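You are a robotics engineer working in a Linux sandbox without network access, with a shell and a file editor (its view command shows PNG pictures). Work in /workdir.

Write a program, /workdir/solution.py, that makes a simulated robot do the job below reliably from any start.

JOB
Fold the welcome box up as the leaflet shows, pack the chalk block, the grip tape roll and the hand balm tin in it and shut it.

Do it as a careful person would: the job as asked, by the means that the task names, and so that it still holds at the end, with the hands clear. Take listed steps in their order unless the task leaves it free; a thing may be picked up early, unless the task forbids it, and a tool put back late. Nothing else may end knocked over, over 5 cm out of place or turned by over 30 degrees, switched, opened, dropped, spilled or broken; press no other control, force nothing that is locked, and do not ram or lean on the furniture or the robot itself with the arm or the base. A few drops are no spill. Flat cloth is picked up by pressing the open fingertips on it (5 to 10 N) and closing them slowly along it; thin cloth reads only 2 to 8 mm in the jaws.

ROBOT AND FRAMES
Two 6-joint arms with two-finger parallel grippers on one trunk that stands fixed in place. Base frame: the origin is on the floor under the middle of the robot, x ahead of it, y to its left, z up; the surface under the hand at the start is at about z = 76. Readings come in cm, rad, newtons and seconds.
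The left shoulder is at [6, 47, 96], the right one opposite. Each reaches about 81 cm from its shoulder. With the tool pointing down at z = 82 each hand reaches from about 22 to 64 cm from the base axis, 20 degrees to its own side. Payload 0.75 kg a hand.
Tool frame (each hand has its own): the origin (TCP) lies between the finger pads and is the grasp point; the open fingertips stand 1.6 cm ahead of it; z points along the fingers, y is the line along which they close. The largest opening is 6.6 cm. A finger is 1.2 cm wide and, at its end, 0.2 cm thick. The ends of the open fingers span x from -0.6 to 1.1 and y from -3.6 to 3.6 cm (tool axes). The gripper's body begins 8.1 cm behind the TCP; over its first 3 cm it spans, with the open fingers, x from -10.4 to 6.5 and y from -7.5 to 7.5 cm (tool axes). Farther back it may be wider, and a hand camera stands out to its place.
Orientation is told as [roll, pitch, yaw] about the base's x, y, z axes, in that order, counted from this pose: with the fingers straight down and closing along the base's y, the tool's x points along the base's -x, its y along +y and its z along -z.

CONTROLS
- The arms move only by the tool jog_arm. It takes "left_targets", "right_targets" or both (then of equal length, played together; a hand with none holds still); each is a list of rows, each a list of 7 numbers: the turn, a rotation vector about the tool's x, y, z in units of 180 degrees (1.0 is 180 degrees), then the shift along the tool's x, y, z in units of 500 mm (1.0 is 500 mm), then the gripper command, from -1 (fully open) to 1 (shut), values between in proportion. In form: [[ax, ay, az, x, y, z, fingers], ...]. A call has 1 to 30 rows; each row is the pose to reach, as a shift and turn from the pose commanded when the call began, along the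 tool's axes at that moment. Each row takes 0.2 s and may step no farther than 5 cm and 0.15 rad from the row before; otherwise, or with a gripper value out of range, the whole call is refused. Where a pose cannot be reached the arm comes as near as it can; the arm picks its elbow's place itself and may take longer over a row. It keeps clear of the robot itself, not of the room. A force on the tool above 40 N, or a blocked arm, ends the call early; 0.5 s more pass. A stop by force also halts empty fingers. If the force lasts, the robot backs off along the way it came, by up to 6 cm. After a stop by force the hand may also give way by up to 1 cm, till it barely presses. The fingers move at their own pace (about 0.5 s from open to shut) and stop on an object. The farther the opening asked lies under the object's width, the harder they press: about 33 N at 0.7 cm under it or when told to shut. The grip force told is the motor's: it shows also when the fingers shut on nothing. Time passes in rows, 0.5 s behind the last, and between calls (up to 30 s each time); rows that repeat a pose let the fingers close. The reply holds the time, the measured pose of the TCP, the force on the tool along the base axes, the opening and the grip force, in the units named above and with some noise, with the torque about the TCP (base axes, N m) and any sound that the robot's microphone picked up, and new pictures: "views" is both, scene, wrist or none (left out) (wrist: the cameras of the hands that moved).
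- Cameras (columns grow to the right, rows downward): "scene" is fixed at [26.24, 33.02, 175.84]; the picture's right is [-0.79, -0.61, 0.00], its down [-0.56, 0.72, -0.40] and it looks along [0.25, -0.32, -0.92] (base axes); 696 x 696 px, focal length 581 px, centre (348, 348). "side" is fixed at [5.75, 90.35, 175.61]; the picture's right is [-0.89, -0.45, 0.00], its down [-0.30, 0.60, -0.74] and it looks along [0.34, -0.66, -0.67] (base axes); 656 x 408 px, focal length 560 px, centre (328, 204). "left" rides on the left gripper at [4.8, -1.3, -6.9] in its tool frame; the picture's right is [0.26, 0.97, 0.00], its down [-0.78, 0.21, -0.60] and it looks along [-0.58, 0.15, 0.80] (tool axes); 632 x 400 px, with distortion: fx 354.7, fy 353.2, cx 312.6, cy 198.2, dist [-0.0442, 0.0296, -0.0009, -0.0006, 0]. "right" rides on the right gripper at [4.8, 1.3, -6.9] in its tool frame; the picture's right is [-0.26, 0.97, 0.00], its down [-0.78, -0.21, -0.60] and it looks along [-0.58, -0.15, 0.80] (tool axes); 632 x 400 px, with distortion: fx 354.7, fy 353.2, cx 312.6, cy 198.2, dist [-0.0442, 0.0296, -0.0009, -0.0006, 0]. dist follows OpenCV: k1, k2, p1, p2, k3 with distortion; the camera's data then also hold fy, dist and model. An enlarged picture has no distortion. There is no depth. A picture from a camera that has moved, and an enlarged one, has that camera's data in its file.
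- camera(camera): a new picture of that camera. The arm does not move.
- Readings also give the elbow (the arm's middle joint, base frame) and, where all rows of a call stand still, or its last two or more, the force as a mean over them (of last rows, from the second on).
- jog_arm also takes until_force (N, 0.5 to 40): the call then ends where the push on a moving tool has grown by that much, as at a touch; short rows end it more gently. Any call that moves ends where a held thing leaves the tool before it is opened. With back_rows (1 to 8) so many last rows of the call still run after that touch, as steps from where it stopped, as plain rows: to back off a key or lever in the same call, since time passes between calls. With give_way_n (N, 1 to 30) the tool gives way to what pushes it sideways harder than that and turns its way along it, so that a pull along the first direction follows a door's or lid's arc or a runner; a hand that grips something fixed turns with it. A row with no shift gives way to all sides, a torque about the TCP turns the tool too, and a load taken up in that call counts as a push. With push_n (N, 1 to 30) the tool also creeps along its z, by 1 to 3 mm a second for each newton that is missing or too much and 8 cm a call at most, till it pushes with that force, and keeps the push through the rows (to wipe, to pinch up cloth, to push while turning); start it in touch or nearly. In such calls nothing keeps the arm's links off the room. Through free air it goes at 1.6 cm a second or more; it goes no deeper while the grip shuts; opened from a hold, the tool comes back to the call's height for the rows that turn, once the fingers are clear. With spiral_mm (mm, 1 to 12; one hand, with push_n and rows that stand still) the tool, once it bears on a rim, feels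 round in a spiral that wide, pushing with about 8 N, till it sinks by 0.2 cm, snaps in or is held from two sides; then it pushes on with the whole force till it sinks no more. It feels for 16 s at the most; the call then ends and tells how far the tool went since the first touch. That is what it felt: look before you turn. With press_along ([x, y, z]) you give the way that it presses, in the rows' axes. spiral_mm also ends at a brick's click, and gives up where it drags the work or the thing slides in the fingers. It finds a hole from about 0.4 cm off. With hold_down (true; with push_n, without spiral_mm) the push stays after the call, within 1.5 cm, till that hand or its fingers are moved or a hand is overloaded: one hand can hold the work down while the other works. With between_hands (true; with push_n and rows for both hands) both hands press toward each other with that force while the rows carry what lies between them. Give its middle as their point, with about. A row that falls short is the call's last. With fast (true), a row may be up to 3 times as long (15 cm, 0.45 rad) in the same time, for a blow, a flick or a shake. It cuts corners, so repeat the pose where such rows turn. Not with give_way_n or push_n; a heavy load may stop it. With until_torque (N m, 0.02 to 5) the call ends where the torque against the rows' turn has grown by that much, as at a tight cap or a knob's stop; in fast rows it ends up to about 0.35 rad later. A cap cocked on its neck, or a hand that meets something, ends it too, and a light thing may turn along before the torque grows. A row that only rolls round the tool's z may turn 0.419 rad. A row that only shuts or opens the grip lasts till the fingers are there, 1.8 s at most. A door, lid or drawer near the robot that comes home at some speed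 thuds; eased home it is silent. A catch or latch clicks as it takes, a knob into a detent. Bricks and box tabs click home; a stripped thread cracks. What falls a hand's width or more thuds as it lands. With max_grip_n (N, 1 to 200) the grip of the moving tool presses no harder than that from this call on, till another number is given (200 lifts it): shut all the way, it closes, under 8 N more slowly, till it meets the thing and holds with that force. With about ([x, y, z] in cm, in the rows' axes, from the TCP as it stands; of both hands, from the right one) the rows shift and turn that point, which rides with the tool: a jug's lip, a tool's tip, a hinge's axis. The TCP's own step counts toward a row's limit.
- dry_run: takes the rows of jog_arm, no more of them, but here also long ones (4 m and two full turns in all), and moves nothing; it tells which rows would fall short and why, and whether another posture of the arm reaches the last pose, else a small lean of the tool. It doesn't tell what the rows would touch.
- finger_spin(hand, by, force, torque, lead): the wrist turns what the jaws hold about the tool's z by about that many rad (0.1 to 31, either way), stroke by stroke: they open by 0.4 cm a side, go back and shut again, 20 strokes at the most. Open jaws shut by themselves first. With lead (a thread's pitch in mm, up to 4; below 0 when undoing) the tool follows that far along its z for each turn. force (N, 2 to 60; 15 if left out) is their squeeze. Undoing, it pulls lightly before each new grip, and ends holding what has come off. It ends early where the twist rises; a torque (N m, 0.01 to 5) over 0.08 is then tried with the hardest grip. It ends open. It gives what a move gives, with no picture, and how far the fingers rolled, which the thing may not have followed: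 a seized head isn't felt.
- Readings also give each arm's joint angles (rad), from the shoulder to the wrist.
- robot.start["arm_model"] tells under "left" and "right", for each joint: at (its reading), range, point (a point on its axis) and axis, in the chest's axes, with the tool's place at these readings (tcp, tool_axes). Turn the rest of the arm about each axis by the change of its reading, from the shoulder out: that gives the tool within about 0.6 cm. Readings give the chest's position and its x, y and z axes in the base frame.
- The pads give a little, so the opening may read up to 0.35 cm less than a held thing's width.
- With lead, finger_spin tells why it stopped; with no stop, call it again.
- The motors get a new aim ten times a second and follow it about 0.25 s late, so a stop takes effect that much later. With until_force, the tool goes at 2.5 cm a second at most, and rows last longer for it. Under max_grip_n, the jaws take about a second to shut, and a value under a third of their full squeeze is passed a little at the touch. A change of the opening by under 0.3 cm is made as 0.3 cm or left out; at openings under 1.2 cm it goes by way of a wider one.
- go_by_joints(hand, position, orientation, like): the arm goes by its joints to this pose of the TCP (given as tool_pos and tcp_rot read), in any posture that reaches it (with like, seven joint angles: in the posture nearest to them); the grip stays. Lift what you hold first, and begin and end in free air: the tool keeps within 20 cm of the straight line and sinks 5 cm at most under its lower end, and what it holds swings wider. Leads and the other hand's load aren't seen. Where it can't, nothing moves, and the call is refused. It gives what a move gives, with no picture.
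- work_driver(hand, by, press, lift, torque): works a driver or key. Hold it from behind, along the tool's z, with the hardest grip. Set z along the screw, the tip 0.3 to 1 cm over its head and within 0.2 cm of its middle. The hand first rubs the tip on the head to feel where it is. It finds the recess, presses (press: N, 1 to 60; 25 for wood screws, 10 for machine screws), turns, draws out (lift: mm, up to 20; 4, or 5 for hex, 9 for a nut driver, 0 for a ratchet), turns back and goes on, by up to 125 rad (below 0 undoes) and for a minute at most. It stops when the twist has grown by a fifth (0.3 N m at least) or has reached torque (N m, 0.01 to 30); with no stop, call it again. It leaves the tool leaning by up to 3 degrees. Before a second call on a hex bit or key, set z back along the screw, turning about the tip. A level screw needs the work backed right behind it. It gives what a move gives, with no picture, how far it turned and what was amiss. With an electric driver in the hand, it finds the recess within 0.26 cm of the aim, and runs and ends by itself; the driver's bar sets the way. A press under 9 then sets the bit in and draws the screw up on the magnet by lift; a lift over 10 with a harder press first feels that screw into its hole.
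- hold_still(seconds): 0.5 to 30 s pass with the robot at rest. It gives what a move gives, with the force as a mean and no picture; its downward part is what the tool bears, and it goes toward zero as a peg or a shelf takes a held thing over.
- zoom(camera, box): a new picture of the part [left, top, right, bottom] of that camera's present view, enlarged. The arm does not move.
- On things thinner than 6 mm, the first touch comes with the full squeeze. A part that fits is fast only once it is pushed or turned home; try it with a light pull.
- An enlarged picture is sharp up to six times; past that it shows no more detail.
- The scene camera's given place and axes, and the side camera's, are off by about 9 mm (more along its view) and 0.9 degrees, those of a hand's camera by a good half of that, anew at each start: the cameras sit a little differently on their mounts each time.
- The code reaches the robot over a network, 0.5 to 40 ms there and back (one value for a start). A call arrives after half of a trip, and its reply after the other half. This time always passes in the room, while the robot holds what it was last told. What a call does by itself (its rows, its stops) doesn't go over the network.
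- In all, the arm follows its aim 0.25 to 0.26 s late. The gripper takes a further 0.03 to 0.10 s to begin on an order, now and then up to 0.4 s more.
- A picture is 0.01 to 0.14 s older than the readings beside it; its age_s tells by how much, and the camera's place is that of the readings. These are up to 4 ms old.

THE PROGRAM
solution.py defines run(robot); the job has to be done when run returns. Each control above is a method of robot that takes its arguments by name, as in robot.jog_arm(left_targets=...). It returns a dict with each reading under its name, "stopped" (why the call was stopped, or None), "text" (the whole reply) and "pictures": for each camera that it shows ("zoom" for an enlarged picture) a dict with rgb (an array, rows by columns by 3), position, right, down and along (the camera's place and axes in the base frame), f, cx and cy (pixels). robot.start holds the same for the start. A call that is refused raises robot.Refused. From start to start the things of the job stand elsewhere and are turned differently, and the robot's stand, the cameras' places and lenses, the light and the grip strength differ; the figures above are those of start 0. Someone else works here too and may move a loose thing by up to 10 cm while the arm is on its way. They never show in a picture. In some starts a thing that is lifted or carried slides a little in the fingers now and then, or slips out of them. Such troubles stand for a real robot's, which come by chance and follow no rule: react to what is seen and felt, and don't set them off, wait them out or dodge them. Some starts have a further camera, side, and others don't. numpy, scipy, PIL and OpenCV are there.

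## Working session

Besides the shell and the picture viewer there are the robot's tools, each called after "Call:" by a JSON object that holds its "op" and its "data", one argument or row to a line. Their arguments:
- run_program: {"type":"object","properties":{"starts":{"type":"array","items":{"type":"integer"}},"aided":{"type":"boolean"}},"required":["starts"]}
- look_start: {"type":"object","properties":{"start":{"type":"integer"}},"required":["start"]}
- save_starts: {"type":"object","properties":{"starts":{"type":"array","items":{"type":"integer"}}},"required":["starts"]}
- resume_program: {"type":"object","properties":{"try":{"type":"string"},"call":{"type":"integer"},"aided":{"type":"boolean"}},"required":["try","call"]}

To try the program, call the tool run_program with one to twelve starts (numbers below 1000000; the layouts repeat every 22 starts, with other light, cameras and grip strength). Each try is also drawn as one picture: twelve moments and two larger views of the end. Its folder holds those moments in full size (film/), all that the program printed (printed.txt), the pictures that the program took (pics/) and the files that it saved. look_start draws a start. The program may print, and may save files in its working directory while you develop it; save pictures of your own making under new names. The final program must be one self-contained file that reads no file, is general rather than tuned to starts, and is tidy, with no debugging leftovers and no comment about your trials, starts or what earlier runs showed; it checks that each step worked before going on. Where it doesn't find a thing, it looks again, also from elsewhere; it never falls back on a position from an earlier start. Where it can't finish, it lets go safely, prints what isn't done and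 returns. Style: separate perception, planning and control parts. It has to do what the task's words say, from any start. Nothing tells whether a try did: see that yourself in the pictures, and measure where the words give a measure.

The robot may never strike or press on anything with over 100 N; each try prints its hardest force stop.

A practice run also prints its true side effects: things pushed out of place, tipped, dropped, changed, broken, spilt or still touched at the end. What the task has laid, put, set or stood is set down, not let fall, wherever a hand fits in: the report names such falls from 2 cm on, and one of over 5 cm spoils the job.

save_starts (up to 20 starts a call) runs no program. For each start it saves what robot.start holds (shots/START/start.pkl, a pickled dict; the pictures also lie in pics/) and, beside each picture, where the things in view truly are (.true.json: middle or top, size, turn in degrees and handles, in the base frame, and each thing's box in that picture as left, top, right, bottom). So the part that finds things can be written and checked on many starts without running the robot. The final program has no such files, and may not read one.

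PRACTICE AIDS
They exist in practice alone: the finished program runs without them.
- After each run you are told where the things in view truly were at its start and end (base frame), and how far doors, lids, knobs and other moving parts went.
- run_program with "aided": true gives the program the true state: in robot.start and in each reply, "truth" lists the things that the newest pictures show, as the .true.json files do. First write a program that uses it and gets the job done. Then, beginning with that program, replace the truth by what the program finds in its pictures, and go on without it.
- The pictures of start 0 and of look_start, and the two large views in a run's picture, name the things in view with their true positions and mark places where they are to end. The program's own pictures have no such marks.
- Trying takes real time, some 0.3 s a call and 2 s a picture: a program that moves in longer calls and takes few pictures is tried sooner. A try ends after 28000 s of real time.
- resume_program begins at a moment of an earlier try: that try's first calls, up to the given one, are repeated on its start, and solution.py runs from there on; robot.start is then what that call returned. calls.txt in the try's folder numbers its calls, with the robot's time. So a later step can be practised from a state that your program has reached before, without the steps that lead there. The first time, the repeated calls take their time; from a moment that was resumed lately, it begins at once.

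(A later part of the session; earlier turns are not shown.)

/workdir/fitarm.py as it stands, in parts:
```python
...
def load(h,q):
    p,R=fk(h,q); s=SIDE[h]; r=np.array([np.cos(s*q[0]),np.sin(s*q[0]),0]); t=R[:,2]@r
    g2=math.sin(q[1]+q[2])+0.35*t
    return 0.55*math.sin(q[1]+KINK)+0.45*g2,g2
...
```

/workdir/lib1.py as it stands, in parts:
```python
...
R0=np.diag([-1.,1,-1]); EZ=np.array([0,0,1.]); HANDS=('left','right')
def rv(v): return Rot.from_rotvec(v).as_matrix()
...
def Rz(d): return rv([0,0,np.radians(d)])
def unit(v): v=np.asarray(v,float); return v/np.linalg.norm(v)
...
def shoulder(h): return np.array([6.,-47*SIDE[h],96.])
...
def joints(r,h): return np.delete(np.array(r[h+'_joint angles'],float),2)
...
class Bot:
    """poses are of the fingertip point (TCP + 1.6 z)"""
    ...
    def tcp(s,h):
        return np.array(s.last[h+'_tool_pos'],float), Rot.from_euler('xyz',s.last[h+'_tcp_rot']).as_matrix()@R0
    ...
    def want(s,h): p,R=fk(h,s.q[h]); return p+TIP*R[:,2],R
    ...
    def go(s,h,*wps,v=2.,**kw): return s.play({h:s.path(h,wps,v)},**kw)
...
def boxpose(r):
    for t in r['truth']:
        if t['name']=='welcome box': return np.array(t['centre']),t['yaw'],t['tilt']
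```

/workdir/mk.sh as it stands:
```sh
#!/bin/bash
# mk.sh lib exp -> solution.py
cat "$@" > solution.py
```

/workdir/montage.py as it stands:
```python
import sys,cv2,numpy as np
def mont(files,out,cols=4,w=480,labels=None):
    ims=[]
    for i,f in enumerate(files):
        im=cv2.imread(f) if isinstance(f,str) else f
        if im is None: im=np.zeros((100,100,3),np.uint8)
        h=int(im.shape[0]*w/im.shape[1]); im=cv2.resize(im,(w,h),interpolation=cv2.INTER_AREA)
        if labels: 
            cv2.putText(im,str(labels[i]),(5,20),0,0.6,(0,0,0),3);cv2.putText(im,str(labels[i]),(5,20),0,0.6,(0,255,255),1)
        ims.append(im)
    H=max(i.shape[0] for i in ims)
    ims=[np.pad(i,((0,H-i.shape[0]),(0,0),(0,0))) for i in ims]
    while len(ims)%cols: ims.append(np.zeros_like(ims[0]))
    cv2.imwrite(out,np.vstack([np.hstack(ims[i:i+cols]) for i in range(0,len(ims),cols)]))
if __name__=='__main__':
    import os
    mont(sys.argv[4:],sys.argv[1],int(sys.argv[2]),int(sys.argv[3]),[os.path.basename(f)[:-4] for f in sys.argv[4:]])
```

Call:
{"op": "resume_program", "data": {
  "try": "runs/019_start0",
  "call": 45,
  "aided": true
}}

```text
start 0: the program crashed; ended at 117 s after 49 calls; force stops 1, the hardest at 56 N; side effects: none; picture: runs/020_start0/film.png
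truly, at the start (base frame, cm): welcome box middle [43.4, 12.1, 76.1], turned -54.0 degrees; chalk block middle [54.4, -19.2, 78.3], turned 165.0 degrees; welcome box inside top [43.6, 12.2, 76.3], turned -54.0 degrees; grip tape roll middle [45.9, -16.3, 78.1], turned 161.0 degrees; hand balm tin middle [37.3, -13.4, 78.1], turned 161.0 degrees; welcome box left front ear middle [29.4, 15.1, 76.1], turned to -0.0 degrees (shut 90.0, open 0.0); welcome box inner wall middle [31.9, 3.6, 76.1], turned to 0.0 degrees (shut 90.0, open 0.0); welcome box wall top middle [33.9, 5.1, 76.1], turned to 0.0 degrees (shut 90.0, open 0.0); goods board middle [45.9, -16.3, 76.4], turned 161.0 degrees; welcome box front wall middle [35.9, 6.6, 76.1], turned to -0.0 degrees (shut 90.0, open 0.0); welcome box right front ear middle [42.1, -2.3, 76.1], turned to -0.0 degrees (shut 90.0, open 0.0); welcome box left side middle [37.0, 20.8, 76.1], turned to 0.0 degrees (shut 90.0, open 0.0); table box left latch middle [58.7, -32.7, 87.9], turned to 148.0 degrees (shut 0.0, open 150.0); welcome box right side middle [49.8, 3.4, 76.1], turned to -0.0 degrees (shut 90.0, open 0.0); welcome box left back ear middle [44.5, 26.3, 76.1], turned to 0.0 degrees (shut 90.0, open 0.0); welcome box back wall middle [51.0, 17.6, 76.1], turned to -0.0 degrees (shut 90.0, open 0.0)
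truly, at the end (base frame, cm): welcome box middle [49.7, 5.4, 76.1], turned -49.0 degrees; chalk block middle [54.5, -19.5, 78.3], turned 167.0 degrees; welcome box inside top [49.8, 5.6, 76.3], turned -49.0 degrees; grip tape roll middle [45.9, -16.9, 78.1], turned 163.0 degrees; hand balm tin middle [37.3, -14.3, 78.1], turned 163.0 degrees; welcome box left side middle [42.9, 13.2, 77.6], turned to 40.4 degrees (shut 90.0, open 0.0); welcome box left back ear middle [49.9, 19.3, 77.5], turned to 0.0 degrees (shut 90.0, open 0.0); welcome box left front ear middle [35.8, 6.9, 77.5], turned to 0.0 degrees (shut 90.0, open 0.0); welcome box back wall middle [56.7, 11.6, 76.2], turned to 0.0 degrees (shut 90.0, open 0.0); welcome box front wall middle [42.7, -0.7, 76.2], turned to 0.4 degrees (shut 90.0, open 0.0); welcome box wall top middle [40.8, -2.3, 76.2], turned to -0.0 degrees (shut 90.0, open 0.0); welcome box left lid wing middle [57.1, 24.9, 76.2], turned to 0.0 degrees (shut 90.0, open 0.0); welcome box inner wall middle [39.0, -3.9, 76.2], turned to -0.0 degrees (shut 90.0, open 0.0); welcome box lid middle [63.4, 17.4, 76.2], turned to -0.0 degrees (shut 90.0, open 0.0); welcome box right side middle [56.8, -2.7, 76.2], turned to 0.7 degrees (shut 90.0, open 0.0); welcome box right back ear middle [63.8, 3.4, 76.2], turned to 0.2 degrees (shut 90.0, open 0.0)
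truly, parts that move: welcome box left front ear turns from 90 (shut) to 0 (open) degrees: -0 at the start, -0 to -0 on the way, 0 at the end; welcome box inner wall turns from 90 (shut) to 0 (open) degrees: 0 at the start, 0 to 0 on the way, -0 at the end; welcome box wall top turns from 90 (shut) to 0 (open) degrees: 0 at the start, 0 to 0 on the way, -0 at the end; welcome box front wall turns from 90 (shut) to 0 (open) degrees: -0 at the start, -0 to 0.5 on the way, 0.4 at the end; welcome box right front ear turns from 90 (shut) to 0 (open) degrees: -0 at the start, -0 to 0.4 on the way, 0.3 at the end; welcome box left side turns from 90 (shut) to 0 (open) degrees: 0 at the start, 0 to 69.9 on the way, 40.4 at the end; table box left latch turns from 0 (shut) to 150 (open) degrees: 148 at the start, 148 to 148 on the way, 148 at the end; welcome box right side turns from 90 (shut) to 0 (open) degrees: -0 at the start, -0 to 0.7 on the way, 0.7 at the end
ray([46. ,  9.2, 76.1]), -52.0, 0) gf 0.0
   >> stopped in row 12 (left hand): the force on the tool passed its limit at 56 N (the readings are from after the stop); the commanded pose is now the measured one
STOP stopped in row 12 (left hand): the force on the tool passed its limit at 56 N (the readings are from after the stop); the commanded pose is now the measured one
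 l t65.0 p [39.84 17.33 78.79] lag [ 0.14 -0.14  0.19] F [0.4, -2.0, 1.8] w 0.29
 l t68.9 p [41.9  15.32 79.43] lag [ 1.22 -0.69  2.38] F [-6.7, 9.1, 13.8] w 0.32
    9 top {'ls': 69.3} (array([48.3,  7.1, 76.1]), -50.0, 0) gf 32.8
    10 free {'ls': 40.4} (array([49.7,  5.4, 76.1]), -49.0, 0) gf 0.1
   >> left hand out of reach, approached as far as the arm can: row 5 (row 5: the arm can't take that pose from this posture; short by 0.5 cm and 0.07 rad)
 l t78.8 p [42.15 14.33 81.16] lag [-1.5   1.96  4.32] F [-2.0, 3.0, 3.3] w 0.0
 l t82.0 p [42.38 14.37 81.02] lag [-1.65  2.44  3.97] F [-11.0, 11.2, 1.2] w 0.0
    11 top {'ls': 40.4} (array([49.7,  5.4, 76.1]), -49.0, 0) gf 25.9
    12 free {'ls': 40.4} (array([49.7,  5.4, 76.1]), -49.0, 0) gf 0.1
 l t102.7 p [41.97 14.55 80.9 ] lag [-1.68  2.19  4.06] F [-6.0, 3.0, 4.7] w 0.0
 l t106.0 p [42.59 14.18 80.96] lag [-1.59  2.43  3.94] F [-14.0, 14.3, 1.0] w 0.0
    13 top {'ls': 40.4} (array([49.7,  5.4, 76.1]), -49.0, 0) gf 26.0
    14 free {'ls': 40.4} (array([49.7,  5.4, 76.1]), -49.0, 0) gf 0.1
 l t116.8 p [41.86 14.7  80.85] lag [-1.79  2.33  4.01] F [-6.9, 5.5, 5.4] w 0.0
Traceback (most recent call last):
  File "solution.py", line 153, in run
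    b.go(h,*[hinge(x) for x in np.linspace(t,90-top,10)],(None,)); b.show(h); look('top')
    ~~~~^^^^^^^^^^^^^^^^^^^^^^^^^^^^^^^^^^^^^^^^^^^^^^^^^^^^^^^^^
  File "solution.py", line 106, in go
    def go(s,h,*wps,v=2.,**kw): return s.play({h:s.path(h,wps,v)},**kw)
                                       ~~~~~~^^^^^^^^^^^^^^^^^^^^^^^^^^
  File "solution.py", line 90, in play
    rows={h:s.rows(h,v) for h,v in paths.items()}; n=max(len(v) for v in rows.values())
            ~~~~~~^^^^^
  File "solution.py", line 83, in rows
    if n is None: raise RuntimeError('reach %s %s'%(h,p))
                  ^^^^^^^^^^^^^^^^^^^^^^^^^^^^^^^^^^^^^^^
RuntimeError: reach left [44.28 11.63 76.96]
```

```bash
cd /workdir && head -24 runs/020_start0/printed.txt | cut -c1-200; python3 montage.py v/m.png 3 500 runs/020_start0/k0[2-9].png runs/020_start0/k10.png
```

```text
 l t45.8 p [39.17 18.1  76.29] lag [ 0.08 -0.08  0.56] F [0.5, 0.5, 13.0] w 6.52
    1 down {'ls': 16.6} (array([45.2, 10.1, 76.1]), -53.0, 0) gf 0.0
 l t47.2 p [39.21 18.04 76.27] lag [ 0.13 -0.14  0.54] F [1.1, 1.0, 14.1] w 5.69
    2 close {'ls': 18.6} (array([45.4,  9.9, 76.1]), -53.0, 0) gf 5.0
d 1.576994196142972
 l t48.7 p [39.37 17.89 76.75] lag [ 0.23 -0.23  0.63] F [-8.7, 9.3, 8.5] w 5.11
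    3 roll 30 {'ls': 29.5} (array([45.6,  9.6, 76.1]), -53.0, 0) gf 0.6
 l t49.9 p [39.49 17.8  77.13] lag [ 0.27 -0.2   0.69] F [-11.3, 11.1, 9.6] w 4.82
    4 roll 40 {'ls': 38.0} (array([45.7,  9.5, 76.1]), -53.0, 0) gf 1.1
 l t51.1 p [39.58 17.65 77.55] lag [ 0.25 -0.2   0.82] F [-11.8, 12.3, 11.3] w 4.79
    5 roll 50 {'ls': 45.1} (array([45.7,  9.5, 76.1]), -53.0, 0) gf 0.0
 l t52.3 p [39.76 17.49 77.9 ] lag [ 0.27 -0.16  0.92] F [-11.8, 12.9, 11.8] w 4.57
    6 roll 60 {'ls': 53.2} (array([45.7,  9.5, 76.1]), -53.0, 0) gf 2.6
 l t54.0 p [39.95 17.26 78.2 ] lag [ 0.3  -0.18  1.02] F [-16.4, 16.6, 13.4] w 4.36
    7 roll 70 {'ls': 61.7} (array([45.8,  9.4, 76.1]), -53.0, 0) gf 3.9
    8 open {'ls': 30.1} (array([46. ,  9.2, 76.1]), -52.0, 0) gf 0.0
   >> stopped in row 12 (left hand): the force on the tool passed its limit at 56 N (the readings are from after the stop); the commanded pose is now the measured one
STOP stopped in row 12 (left hand): the force on the tool passed its limit at 56 N (the readings are from after the stop); the commanded pose is now the measured one
 l t65.0 p [39.84 17.33 78.79] lag [ 0.14 -0.14  0.19] F [0.4, -2.0, 1.8] w 0.29
 l t68.9 p [41.9  15.32 79.43] lag [ 1.22 -0.69  2.38] F [-6.7, 9.1, 13.8] w 0.32
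    9 top {'ls': 69.3} (array([48.3,  7.1, 76.1]), -50.0, 0) gf 32.8
    10 free {'ls': 40.4} (array([49.7,  5.4, 76.1]), -49.0, 0) gf 0.1
   >> left hand out of reach, approached as far as the arm can: row 5 (row 5: the arm can't take that pose from this posture; short by 0.5 cm and 0.07 rad)
 l t78.8 p [42.15 14.33 81.16] lag [-1.5   1.96  4.32] F [-2.0, 3.0, 3.3] w 0.0
```

View /workdir/v/m.png

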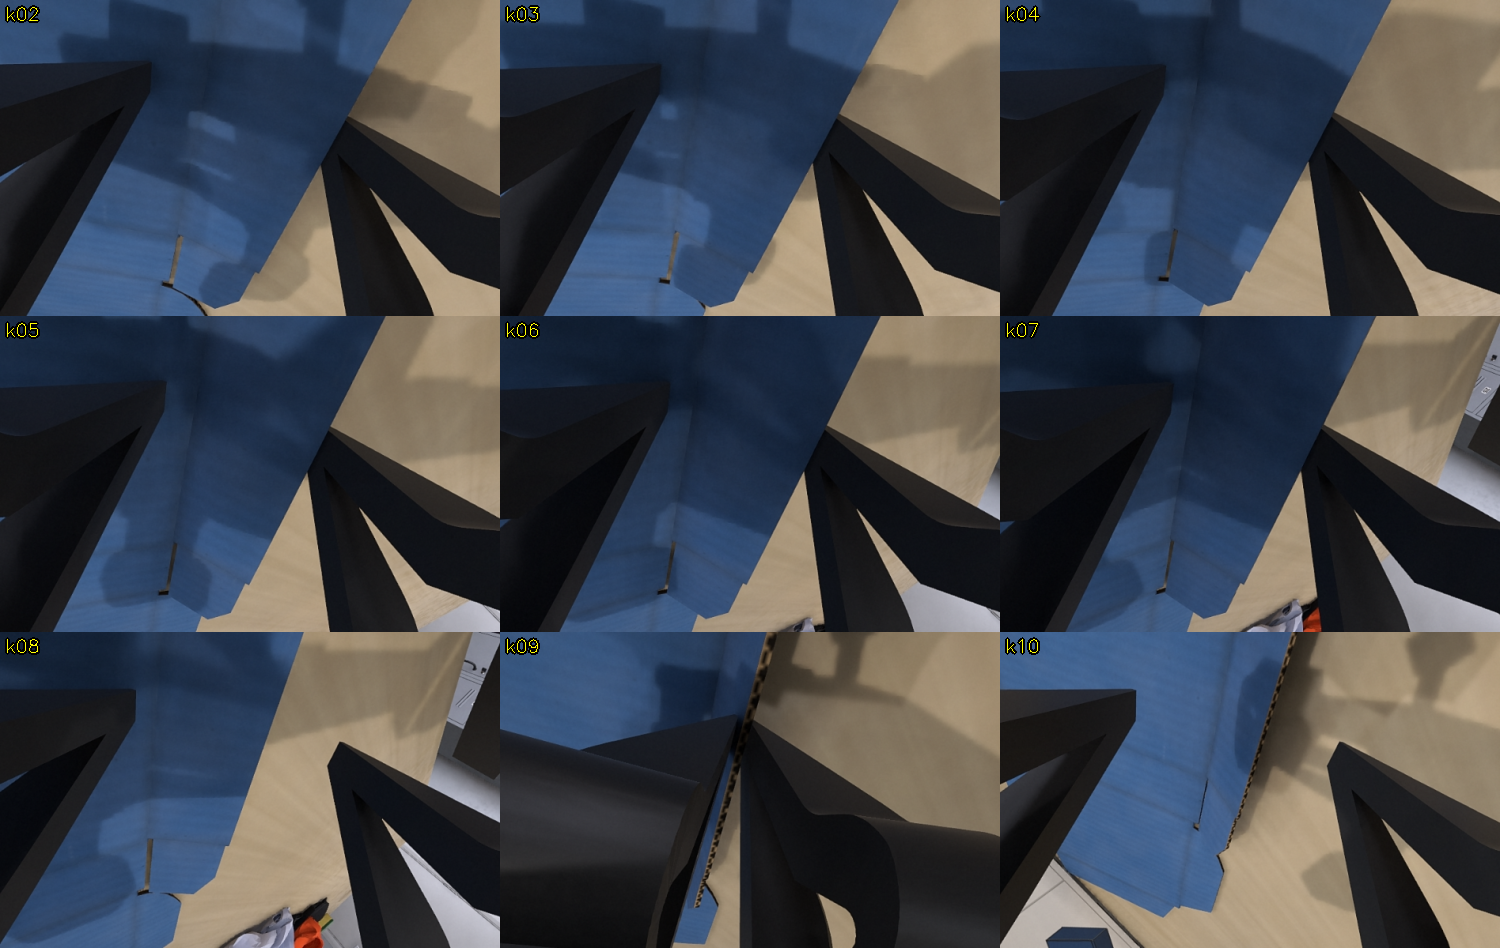

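```bash
cd /workdir
cat > top.py <<'EOF'
import pickle,json,cv2,numpy as np,sys
def top(p,S=4,x0=15,x1=85,y0=-40,y1=70):
    xs=np.arange(x1,x0,-1/S); ys=np.arange(y1,y0,-1/S); Y,X=np.meshgrid(ys,xs)
    P=np.stack([X,Y,0*X+76],-1)-p['position']; z=P@p['along']
    u=p['f']*(P@p['right'])/z+p['cx']; v=p['f']*(P@p['down'])/z+p['cy']
    return cv2.remap(p['rgb'][:,:,::-1].copy(),u.astype('f4'),v.astype('f4'),cv2.INTER_LINEAR)
if __name__=='__main__':
    ims=[]
    for n in range(22):
        s=pickle.load(open(f'shots/{n}/start.pkl','rb'))['pictures']
        a=top(s['scene']); b=top(s['side']); m=a.sum(2)==0; a[m]=b[m]
        f=lambda x,y:(int((70-y)*4),int((85-x)*4))
        cv2.circle(a,f(6,47),4*49,(0,255,0),1); cv2.circle(a,f(6,-47),4*73,(0,0,255),1)
        cv2.putText(a,str(n),(5,20),0,0.7,(0,255,255),2); ims.append(a)
    ims+=[ims[0]*0]*2
    cv2.imwrite('v/m.png',np.vstack([np.hstack(ims[i:i+4]) for i in range(0,24,4)]))
EOF
python3 top.py
```

```text
(no output)
```

View /workdir/v/m.png

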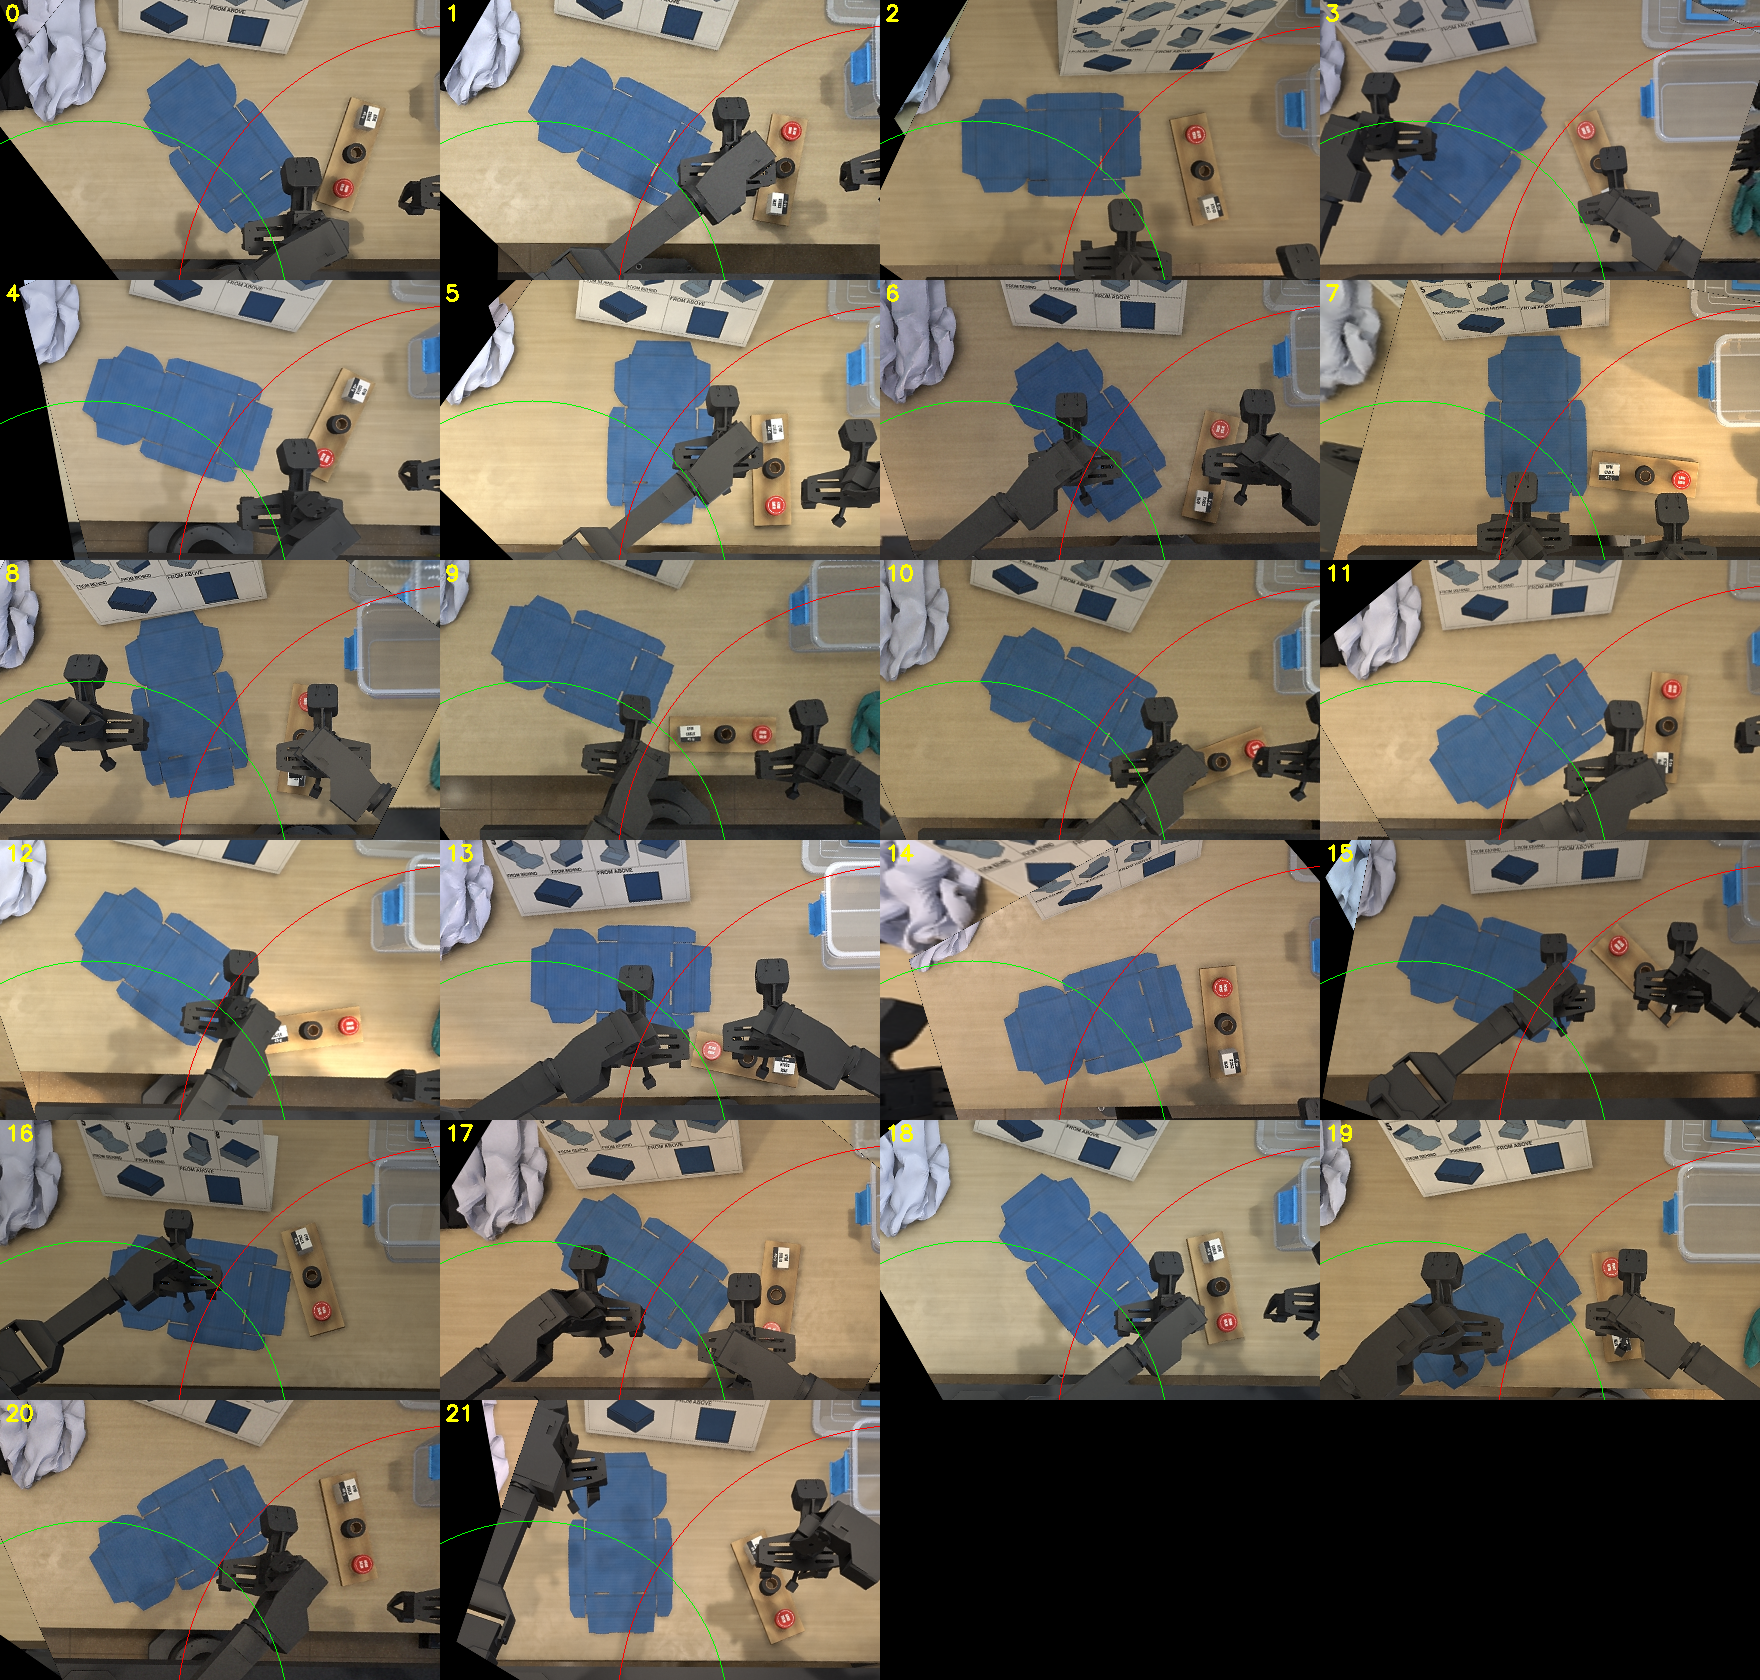

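```bash
cd /workdir
cat > e.py <<'EOF'
def run(robot):
    b=Bot(robot); c,yaw,_=boxpose(robot.start); c[2]=76; B=Rz(yaw); W=lambda x,y,z:c+B@[x,y,z]
    h='left'; out=[]
    p,R=b.want('right'); b.go('right',([30,-40,105],R0))
    mid=W(0,5,0)
    for az,lean,side,hh in [(-60,0,0,12),(-60,0,0,5),(-60,-25,0,14),(-60,25,0,8),(-60,0,35,10),(-60,0,-35,10),(0,0,0,12),(0,-25,0,14),(0,0,35,10),(0,0,-35,10),(60,0,0,12),(90,0,0,12),(90,0,35,10),(90,0,-35,10),(0,0,0,12),(-90,0,0,12),(-90,0,35,10),(-90,0,-35,10),(-150,0,0,12),(-180,0,0,12),(-180,0,35,10),(-180,0,-35,10),(-60,0,0,12)]:
        R=Rz(az)@rv([np.radians(side),0,0])@rv([0,np.radians(-lean),0])@R0
        al=R@[-.58,.15,.8]; al=unit(al+0.2*R@[-1,0,0]); cam=mid-al*(hh+8.5)/-al[2]; tip=cam-R@[4.8,-1.3,-8.5]
        tip[0]=max(tip[0],32)
        for i in range(20):
            w=tip-21.6*R[:,2]-shoulder(h)
            if np.linalg.norm(w)<57: break
            tip-=unit([w[0],w[1],0])
        try: r=b.go(h,(tip,R,-1),(None,),v=4,views='wrist')
        except Exception as e: print(az,lean,side,e); continue
        out.append(dict(tag=(az,lean,side,hh),pic=r['pictures']['left'],tcp=b.tcp(h),q=joints(r,h),sg=b.sg[h],want=b.want(h)))
    pickle.dump((out,c,yaw),open('d.pkl','wb')); print({k:v for k,v in out[0]['pic'].items() if k!='rgb'})
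EOF
./mk.sh lib1.py e.py
```

```text
(no output)
```

Call:
{"op": "run_program", "data": {
  "starts": [15,16,19],
  "aided": true
}}

```text
start 15: the program ran to its end; ended at 68 s after 25 calls; force stops 0; side effects: none; picture: runs/021_start15/film.png
truly, at the start (base frame, cm): welcome box middle [48.0, 20.6, 76.1], turned -19.0 degrees; chalk block middle [42.1, -17.2, 78.3], turned 49.0 degrees; welcome box inside top [48.0, 20.8, 76.3], turned -19.0 degrees; grip tape roll middle [48.5, -10.9, 78.1], turned 45.0 degrees; hand balm tin middle [54.9, -4.6, 78.1], turned 45.0 degrees; welcome box left front ear middle [34.6, 15.3, 76.1], turned to -0.0 degrees (shut 90.0, open 0.0); welcome box left side middle [37.8, 24.3, 76.1], turned to 0.0 degrees (shut 90.0, open 0.0); goods board middle [48.5, -10.9, 76.4], turned 45.0 degrees; welcome box wall top middle [44.0, 9.5, 76.1], turned to 0.0 degrees (shut 90.0, open 0.0); welcome box front wall middle [44.9, 11.9, 76.1], turned to -0.0 degrees (shut 90.0, open 0.0); welcome box inner wall middle [43.2, 7.2, 76.1], turned to 0.0 degrees (shut 90.0, open 0.0); welcome box left back ear middle [40.9, 33.0, 76.1], turned to 0.0 degrees (shut 90.0, open 0.0); welcome box right front ear middle [55.0, 8.1, 76.1], turned to -0.0 degrees (shut 90.0, open 0.0); welcome box back wall middle [51.1, 29.4, 76.1], turned to -0.0 degrees (shut 90.0, open 0.0); welcome box right side middle [58.2, 17.0, 76.1], turned to 0.0 degrees (shut 90.0, open 0.0); table box left latch middle [63.7, -27.7, 87.9], turned to 148.0 degrees (shut 0.0, open 150.0)
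truly, at the end (base frame, cm): welcome box middle [48.0, 20.6, 76.1], turned -19.0 degrees; chalk block middle [42.1, -17.2, 78.3], turned 49.0 degrees; welcome box inside top [48.0, 20.8, 76.3], turned -19.0 degrees; grip tape roll middle [48.5, -10.9, 78.1], turned 45.0 degrees; hand balm tin middle [54.9, -4.6, 78.1], turned 45.0 degrees; welcome box left back ear middle [40.9, 33.0, 76.1], turned to 0.0 degrees (shut 90.0, open 0.0); welcome box left side middle [37.8, 24.3, 76.1], turned to 0.0 degrees (shut 90.0, open 0.0); welcome box left lid wing middle [44.9, 41.3, 76.1], turned to 0.0 degrees (shut 90.0, open 0.0); welcome box back wall middle [51.1, 29.4, 76.1], turned to -0.0 degrees (shut 90.0, open 0.0); welcome box left front ear middle [34.6, 15.3, 76.1], turned to -0.0 degrees (shut 90.0, open 0.0); welcome box lid middle [54.0, 37.7, 76.1], turned to -0.0 degrees (shut 90.0, open 0.0); welcome box front wall middle [44.9, 11.9, 76.1], turned to -0.0 degrees (shut 90.0, open 0.0); welcome box lid flap middle [56.8, 45.6, 76.1], turned to 0.0 degrees (shut 90.0, open 0.0); welcome box wall top middle [44.0, 9.5, 76.1], turned to 0.0 degrees (shut 90.0, open 0.0); welcome box right back ear middle [61.2, 25.8, 76.1], turned to 0.0 degrees (shut 90.0, open 0.0); welcome box right side middle [58.2, 17.0, 76.1], turned to 0.0 degrees (shut 90.0, open 0.0)
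truly, parts that move: welcome box left front ear turns from 90 (shut) to 0 (open) degrees: -0 at the start, -0 to -0 on the way, -0 at the end; welcome box left side turns from 90 (shut) to 0 (open) degrees: 0 at the start, 0 to 0 on the way, 0 at the end; welcome box wall top turns from 90 (shut) to 0 (open) degrees: 0 at the start, 0 to 0 on the way, 0 at the end; welcome box front wall turns from 90 (shut) to 0 (open) degrees: -0 at the start, -0 to -0 on the way, -0 at the end; welcome box inner wall turns from 90 (shut) to 0 (open) degrees: 0 at the start, 0 to 0 on the way, 0 at the end; welcome box left back ear turns from 90 (shut) to 0 (open) degrees: 0 at the start, 0 to 0 on the way, 0 at the end; welcome box right front ear turns from 90 (shut) to 0 (open) degrees: -0 at the start, -0 to -0 on the way, -0 at the end; welcome box back wall turns from 90 (shut) to 0 (open) degrees: -0 at the start, -0 to -0 on the way, -0 at the end
90 0 35 reach left [46.12 14.79 88.24]
   >> left hand out of reach, approached as far as the arm can: row 5 (row 5: joint 6 at its end (1 is at the shoulder); short by 0.4 cm and 0.017 rad)
{'position': array([36.3 , 40.62, 96.2 ]), 'right': array([ 0.71,  0.71, -0.  ]), 'down': array([ 0.57, -0.57,  0.6 ]), 'along': array([ 0.42, -0.42, -0.8 ]), 'f': 354.7, 'cx': 312.6, 'cy': 198.2, 'fy': 353.2, 'dist': array([-0.04,  0.03, -0.  , -0.  ,  0.  ]), 'model': 'radial', 'age_s': 0.028}

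start 16: the program ran to its end; ended at 73 s after 26 calls; force stops 0; side effects: none; picture: runs/021_start16/film.png
truly, at the start (base frame, cm): welcome box middle [43.0, 14.1, 76.1], turned -8.0 degrees; chalk block middle [55.3, -6.1, 78.3], turned -159.0 degrees; welcome box inside top [43.0, 14.3, 76.3], turned -8.0 degrees; grip tape roll middle [46.7, -8.7, 78.1], turned -163.0 degrees; hand balm tin middle [38.1, -11.2, 78.1], turned -163.0 degrees; kitchen scale tare button middle [49.4, -76.5, 77.9], slid to -0.0 (shut 0.0, open 0.2); kitchen scale middle [58.0, -71.0, 76.9], turned -90.0 degrees; welcome box left side middle [32.3, 15.6, 76.1], turned to 0.0 degrees (shut 90.0, open 0.0); welcome box left front ear middle [31.0, 6.1, 76.1], turned to -0.0 degrees (shut 90.0, open 0.0); welcome box left back ear middle [33.6, 24.7, 76.1], turned to 0.0 degrees (shut 90.0, open 0.0); welcome box front wall middle [41.7, 4.8, 76.1], turned to -0.0 degrees (shut 90.0, open 0.0); teal t-shirt middle [34.8, -53.6, 79.0], its own corners (two of the hem, then the upper outer ends) [[27.1, -51.5, 76.2], [33.7, -56.4, 76.5], [33.6, -62.1, 76.1], [29.3, -44.6, 76.1]], the middle of its top edge [44.7, -56.0, 76.9], 18% lying open; welcome box wall top middle [41.4, 2.4, 76.1], turned to 0.0 degrees (shut 90.0, open 0.0); welcome box back wall middle [44.2, 23.3, 76.1], turned to -0.0 degrees (shut 90.0, open 0.0); welcome box inner wall middle [41.1, 0.0, 76.1], turned to 0.0 degrees (shut 90.0, open 0.0); welcome box left lid wing middle [35.8, 33.6, 76.1], turned to 0.0 degrees (shut 90.0, open 0.0)
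truly, at the end (base frame, cm): welcome box middle [43.0, 14.1, 76.1], turned -8.0 degrees; chalk block middle [55.3, -6.1, 78.3], turned -159.0 degrees; welcome box inside top [43.0, 14.3, 76.3], turned -8.0 degrees; grip tape roll middle [46.7, -8.7, 78.1], turned -163.0 degrees; hand balm tin middle [38.1, -11.2, 78.1], turned -163.0 degrees; welcome box left back ear middle [33.6, 24.7, 76.1], turned to 0.0 degrees (shut 90.0, open 0.0); welcome box left lid wing middle [35.8, 33.6, 76.1], turned to 0.0 degrees (shut 90.0, open 0.0); welcome box left side middle [32.3, 15.6, 76.1], turned to 0.0 degrees (shut 90.0, open 0.0); welcome box back wall middle [44.2, 23.3, 76.1], turned to -0.0 degrees (shut 90.0, open 0.0); welcome box lid middle [45.4, 32.0, 76.1], turned to -0.0 degrees (shut 90.0, open 0.0); welcome box lid flap middle [46.6, 40.3, 76.1], turned to 0.0 degrees (shut 90.0, open 0.0); welcome box left front ear middle [31.0, 6.1, 76.1], turned to -0.0 degrees (shut 90.0, open 0.0); welcome box right lid wing middle [55.2, 31.0, 76.1], turned to 0.0 degrees (shut 90.0, open 0.0); welcome box right back ear middle [54.9, 21.8, 76.1], turned to 0.0 degrees (shut 90.0, open 0.0); welcome box front wall middle [41.7, 4.8, 76.1], turned to -0.0 degrees (shut 90.0, open 0.0); welcome box right side middle [53.7, 12.6, 76.1], turned to 0.0 degrees (shut 90.0, open 0.0)
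truly, parts that move: kitchen scale tare button slides from 0 (shut) to 2 (open) mm: -0 at the start, -0 to -0 on the way, -0 at the end; welcome box left side turns from 90 (shut) to 0 (open) degrees: 0 at the start, 0 to 0 on the way, 0 at the end; welcome box left front ear turns from 90 (shut) to 0 (open) degrees: -0 at the start, -0 to -0 on the way, -0 at the end; welcome box left back ear turns from 90 (shut) to 0 (open) degrees: 0 at the start, 0 to 0 on the way, 0 at the end; welcome box front wall turns from 90 (shut) to 0 (open) degrees: -0 at the start, -0 to -0 on the way, -0 at the end; welcome box wall top turns from 90 (shut) to 0 (open) degrees: 0 at the start, 0 to 0 on the way, 0 at the end; welcome box back wall turns from 90 (shut) to 0 (open) degrees: -0 at the start, -0 to -0 on the way, -0 at the end; welcome box inner wall turns from 90 (shut) to 0 (open) degrees: 0 at the start, 0 to 0 on the way, 0 at the end
   >> left hand out of reach, approached as far as the arm can: row 8 (row 8: joint 6 at its end (1 is at the shoulder); short by 2.0 cm and 0.105 rad)
{'position': array([30.5 , 34.27, 96.42]), 'right': array([ 0.71,  0.71, -0.  ]), 'down': array([ 0.57, -0.57,  0.6 ]), 'along': array([ 0.42, -0.42, -0.8 ]), 'f': 354.7, 'cx': 312.6, 'cy': 198.2, 'fy': 353.2, 'dist': array([-0.04,  0.03, -0.  , -0.  ,  0.  ]), 'model': 'radial', 'age_s': 0.04}

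start 19: the program ran to its end; ended at 72 s after 26 calls; force stops 0; side effects: none; picture: runs/021_start19/film.png
truly, at the start (base frame, cm): welcome box middle [41.3, 20.6, 76.1], turned 33.0 degrees; chalk block middle [31.5, -7.4, 78.3], turned 12.0 degrees; welcome box inside top [41.2, 20.7, 76.3], turned 33.0 degrees; grip tape roll middle [40.4, -6.1, 78.1], turned 8.0 degrees; hand balm tin middle [49.3, -4.7, 78.1], turned 8.0 degrees; goods board middle [40.4, -6.1, 76.4], turned 8.0 degrees; welcome box left front ear middle [37.4, 6.7, 76.1], turned to -0.0 degrees (shut 90.0, open 0.0); table box left latch middle [58.7, -17.7, 87.9], turned to 148.0 degrees (shut 0.0, open 150.0); welcome box left side middle [32.2, 14.7, 76.1], turned to 0.0 degrees (shut 90.0, open 0.0); welcome box left back ear middle [27.2, 22.5, 76.1], turned to 0.0 degrees (shut 90.0, open 0.0); welcome box inner wall middle [49.0, 8.6, 76.1], turned to 0.0 degrees (shut 90.0, open 0.0); welcome box wall top middle [47.7, 10.6, 76.1], turned to 0.0 degrees (shut 90.0, open 0.0); welcome box front wall middle [46.4, 12.7, 76.1], turned to -0.0 degrees (shut 90.0, open 0.0); welcome box back wall middle [36.2, 28.4, 76.1], turned to -0.0 degrees (shut 90.0, open 0.0); welcome box left lid wing middle [23.1, 30.7, 76.1], turned to 0.0 degrees (shut 90.0, open 0.0); welcome box lid middle [31.5, 35.8, 76.1], turned to -0.0 degrees (shut 90.0, open 0.0)
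truly, at the end (base frame, cm): welcome box middle [41.3, 20.6, 76.1], turned 33.0 degrees; chalk block middle [31.5, -7.4, 78.3], turned 12.0 degrees; welcome box inside top [41.2, 20.7, 76.3], turned 33.0 degrees; grip tape roll middle [40.4, -6.1, 78.1], turned 8.0 degrees; hand balm tin middle [49.3, -4.7, 78.1], turned 8.0 degrees; welcome box lid middle [31.5, 35.8, 76.1], turned to -0.0 degrees (shut 90.0, open 0.0); welcome box back wall middle [36.2, 28.4, 76.1], turned to -0.0 degrees (shut 90.0, open 0.0); welcome box left lid wing middle [23.1, 30.7, 76.1], turned to 0.0 degrees (shut 90.0, open 0.0); welcome box left back ear middle [27.2, 22.5, 76.1], turned to 0.0 degrees (shut 90.0, open 0.0); welcome box lid flap middle [27.0, 42.8, 76.1], turned to 0.0 degrees (shut 90.0, open 0.0); welcome box right lid wing middle [39.6, 41.4, 76.1], turned to 0.0 degrees (shut 90.0, open 0.0); welcome box right back ear middle [45.3, 34.2, 76.1], turned to 0.0 degrees (shut 90.0, open 0.0); welcome box left side middle [32.2, 14.7, 76.1], turned to 0.0 degrees (shut 90.0, open 0.0); welcome box right side middle [50.4, 26.4, 76.1], turned to 0.0 degrees (shut 90.0, open 0.0); welcome box front wall middle [46.4, 12.7, 76.1], turned to -0.0 degrees (shut 90.0, open 0.0); teal t-shirt middle [34.8, -48.5, 79.0], its own corners (two of the hem, then the upper outer ends) [[27.1, -46.5, 76.2], [33.7, -51.4, 76.5], [33.6, -57.1, 76.1], [29.3, -39.6, 76.1]], the middle of its top edge [44.7, -51.0, 76.9], 18% lying open
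truly, parts that move: welcome box left front ear turns from 90 (shut) to 0 (open) degrees: -0 at the start, -0 to -0 on the way, -0 at the end; table box left latch turns from 0 (shut) to 150 (open) degrees: 148 at the start, 148 to 148 on the way, 148 at the end; welcome box left side turns from 90 (shut) to 0 (open) degrees: 0 at the start, 0 to 0 on the way, 0 at the end; welcome box left back ear turns from 90 (shut) to 0 (open) degrees: 0 at the start, 0 to 0 on the way, 0 at the end; welcome box inner wall turns from 90 (shut) to 0 (open) degrees: 0 at the start, 0 to 0 on the way, 0 at the end; welcome box wall top turns from 90 (shut) to 0 (open) degrees: 0 at the start, 0 to 0 on the way, 0 at the end; welcome box front wall turns from 90 (shut) to 0 (open) degrees: -0 at the start, -0 to -0 on the way, -0 at the end; welcome box back wall turns from 90 (shut) to 0 (open) degrees: -0 at the start, -0 to -0 on the way, -0 at the end
   >> left hand out of reach, approached as far as the arm can: row 14 (row 14: joint 6 at its end (1 is at the shoulder); short by 0.7 cm and 0.105 rad)
   >> left hand out of reach, approached as far as the arm can: row 7 (row 7: joint 6 at its end (1 is at the shoulder); short by 1.8 cm and 0.087 rad)
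   >> left hand out of reach, approached as far as the arm can: row 14 (row 14: joint 2 at its end (1 is at the shoulder); short by 0.9 cm and 0.052 rad)
{'position': array([28.62, 39.83, 96.5 ]), 'right': array([0.71, 0.71, 0.  ]), 'down': array([ 0.57, -0.57,  0.6 ]), 'along': array([ 0.42, -0.42, -0.8 ]), 'f': 354.7, 'cx': 312.6, 'cy': 198.2, 'fy': 353.2, 'dist': array([-0.04,  0.03, -0.  , -0.  ,  0.  ]), 'model': 'radial', 'age_s': 0.019}
```

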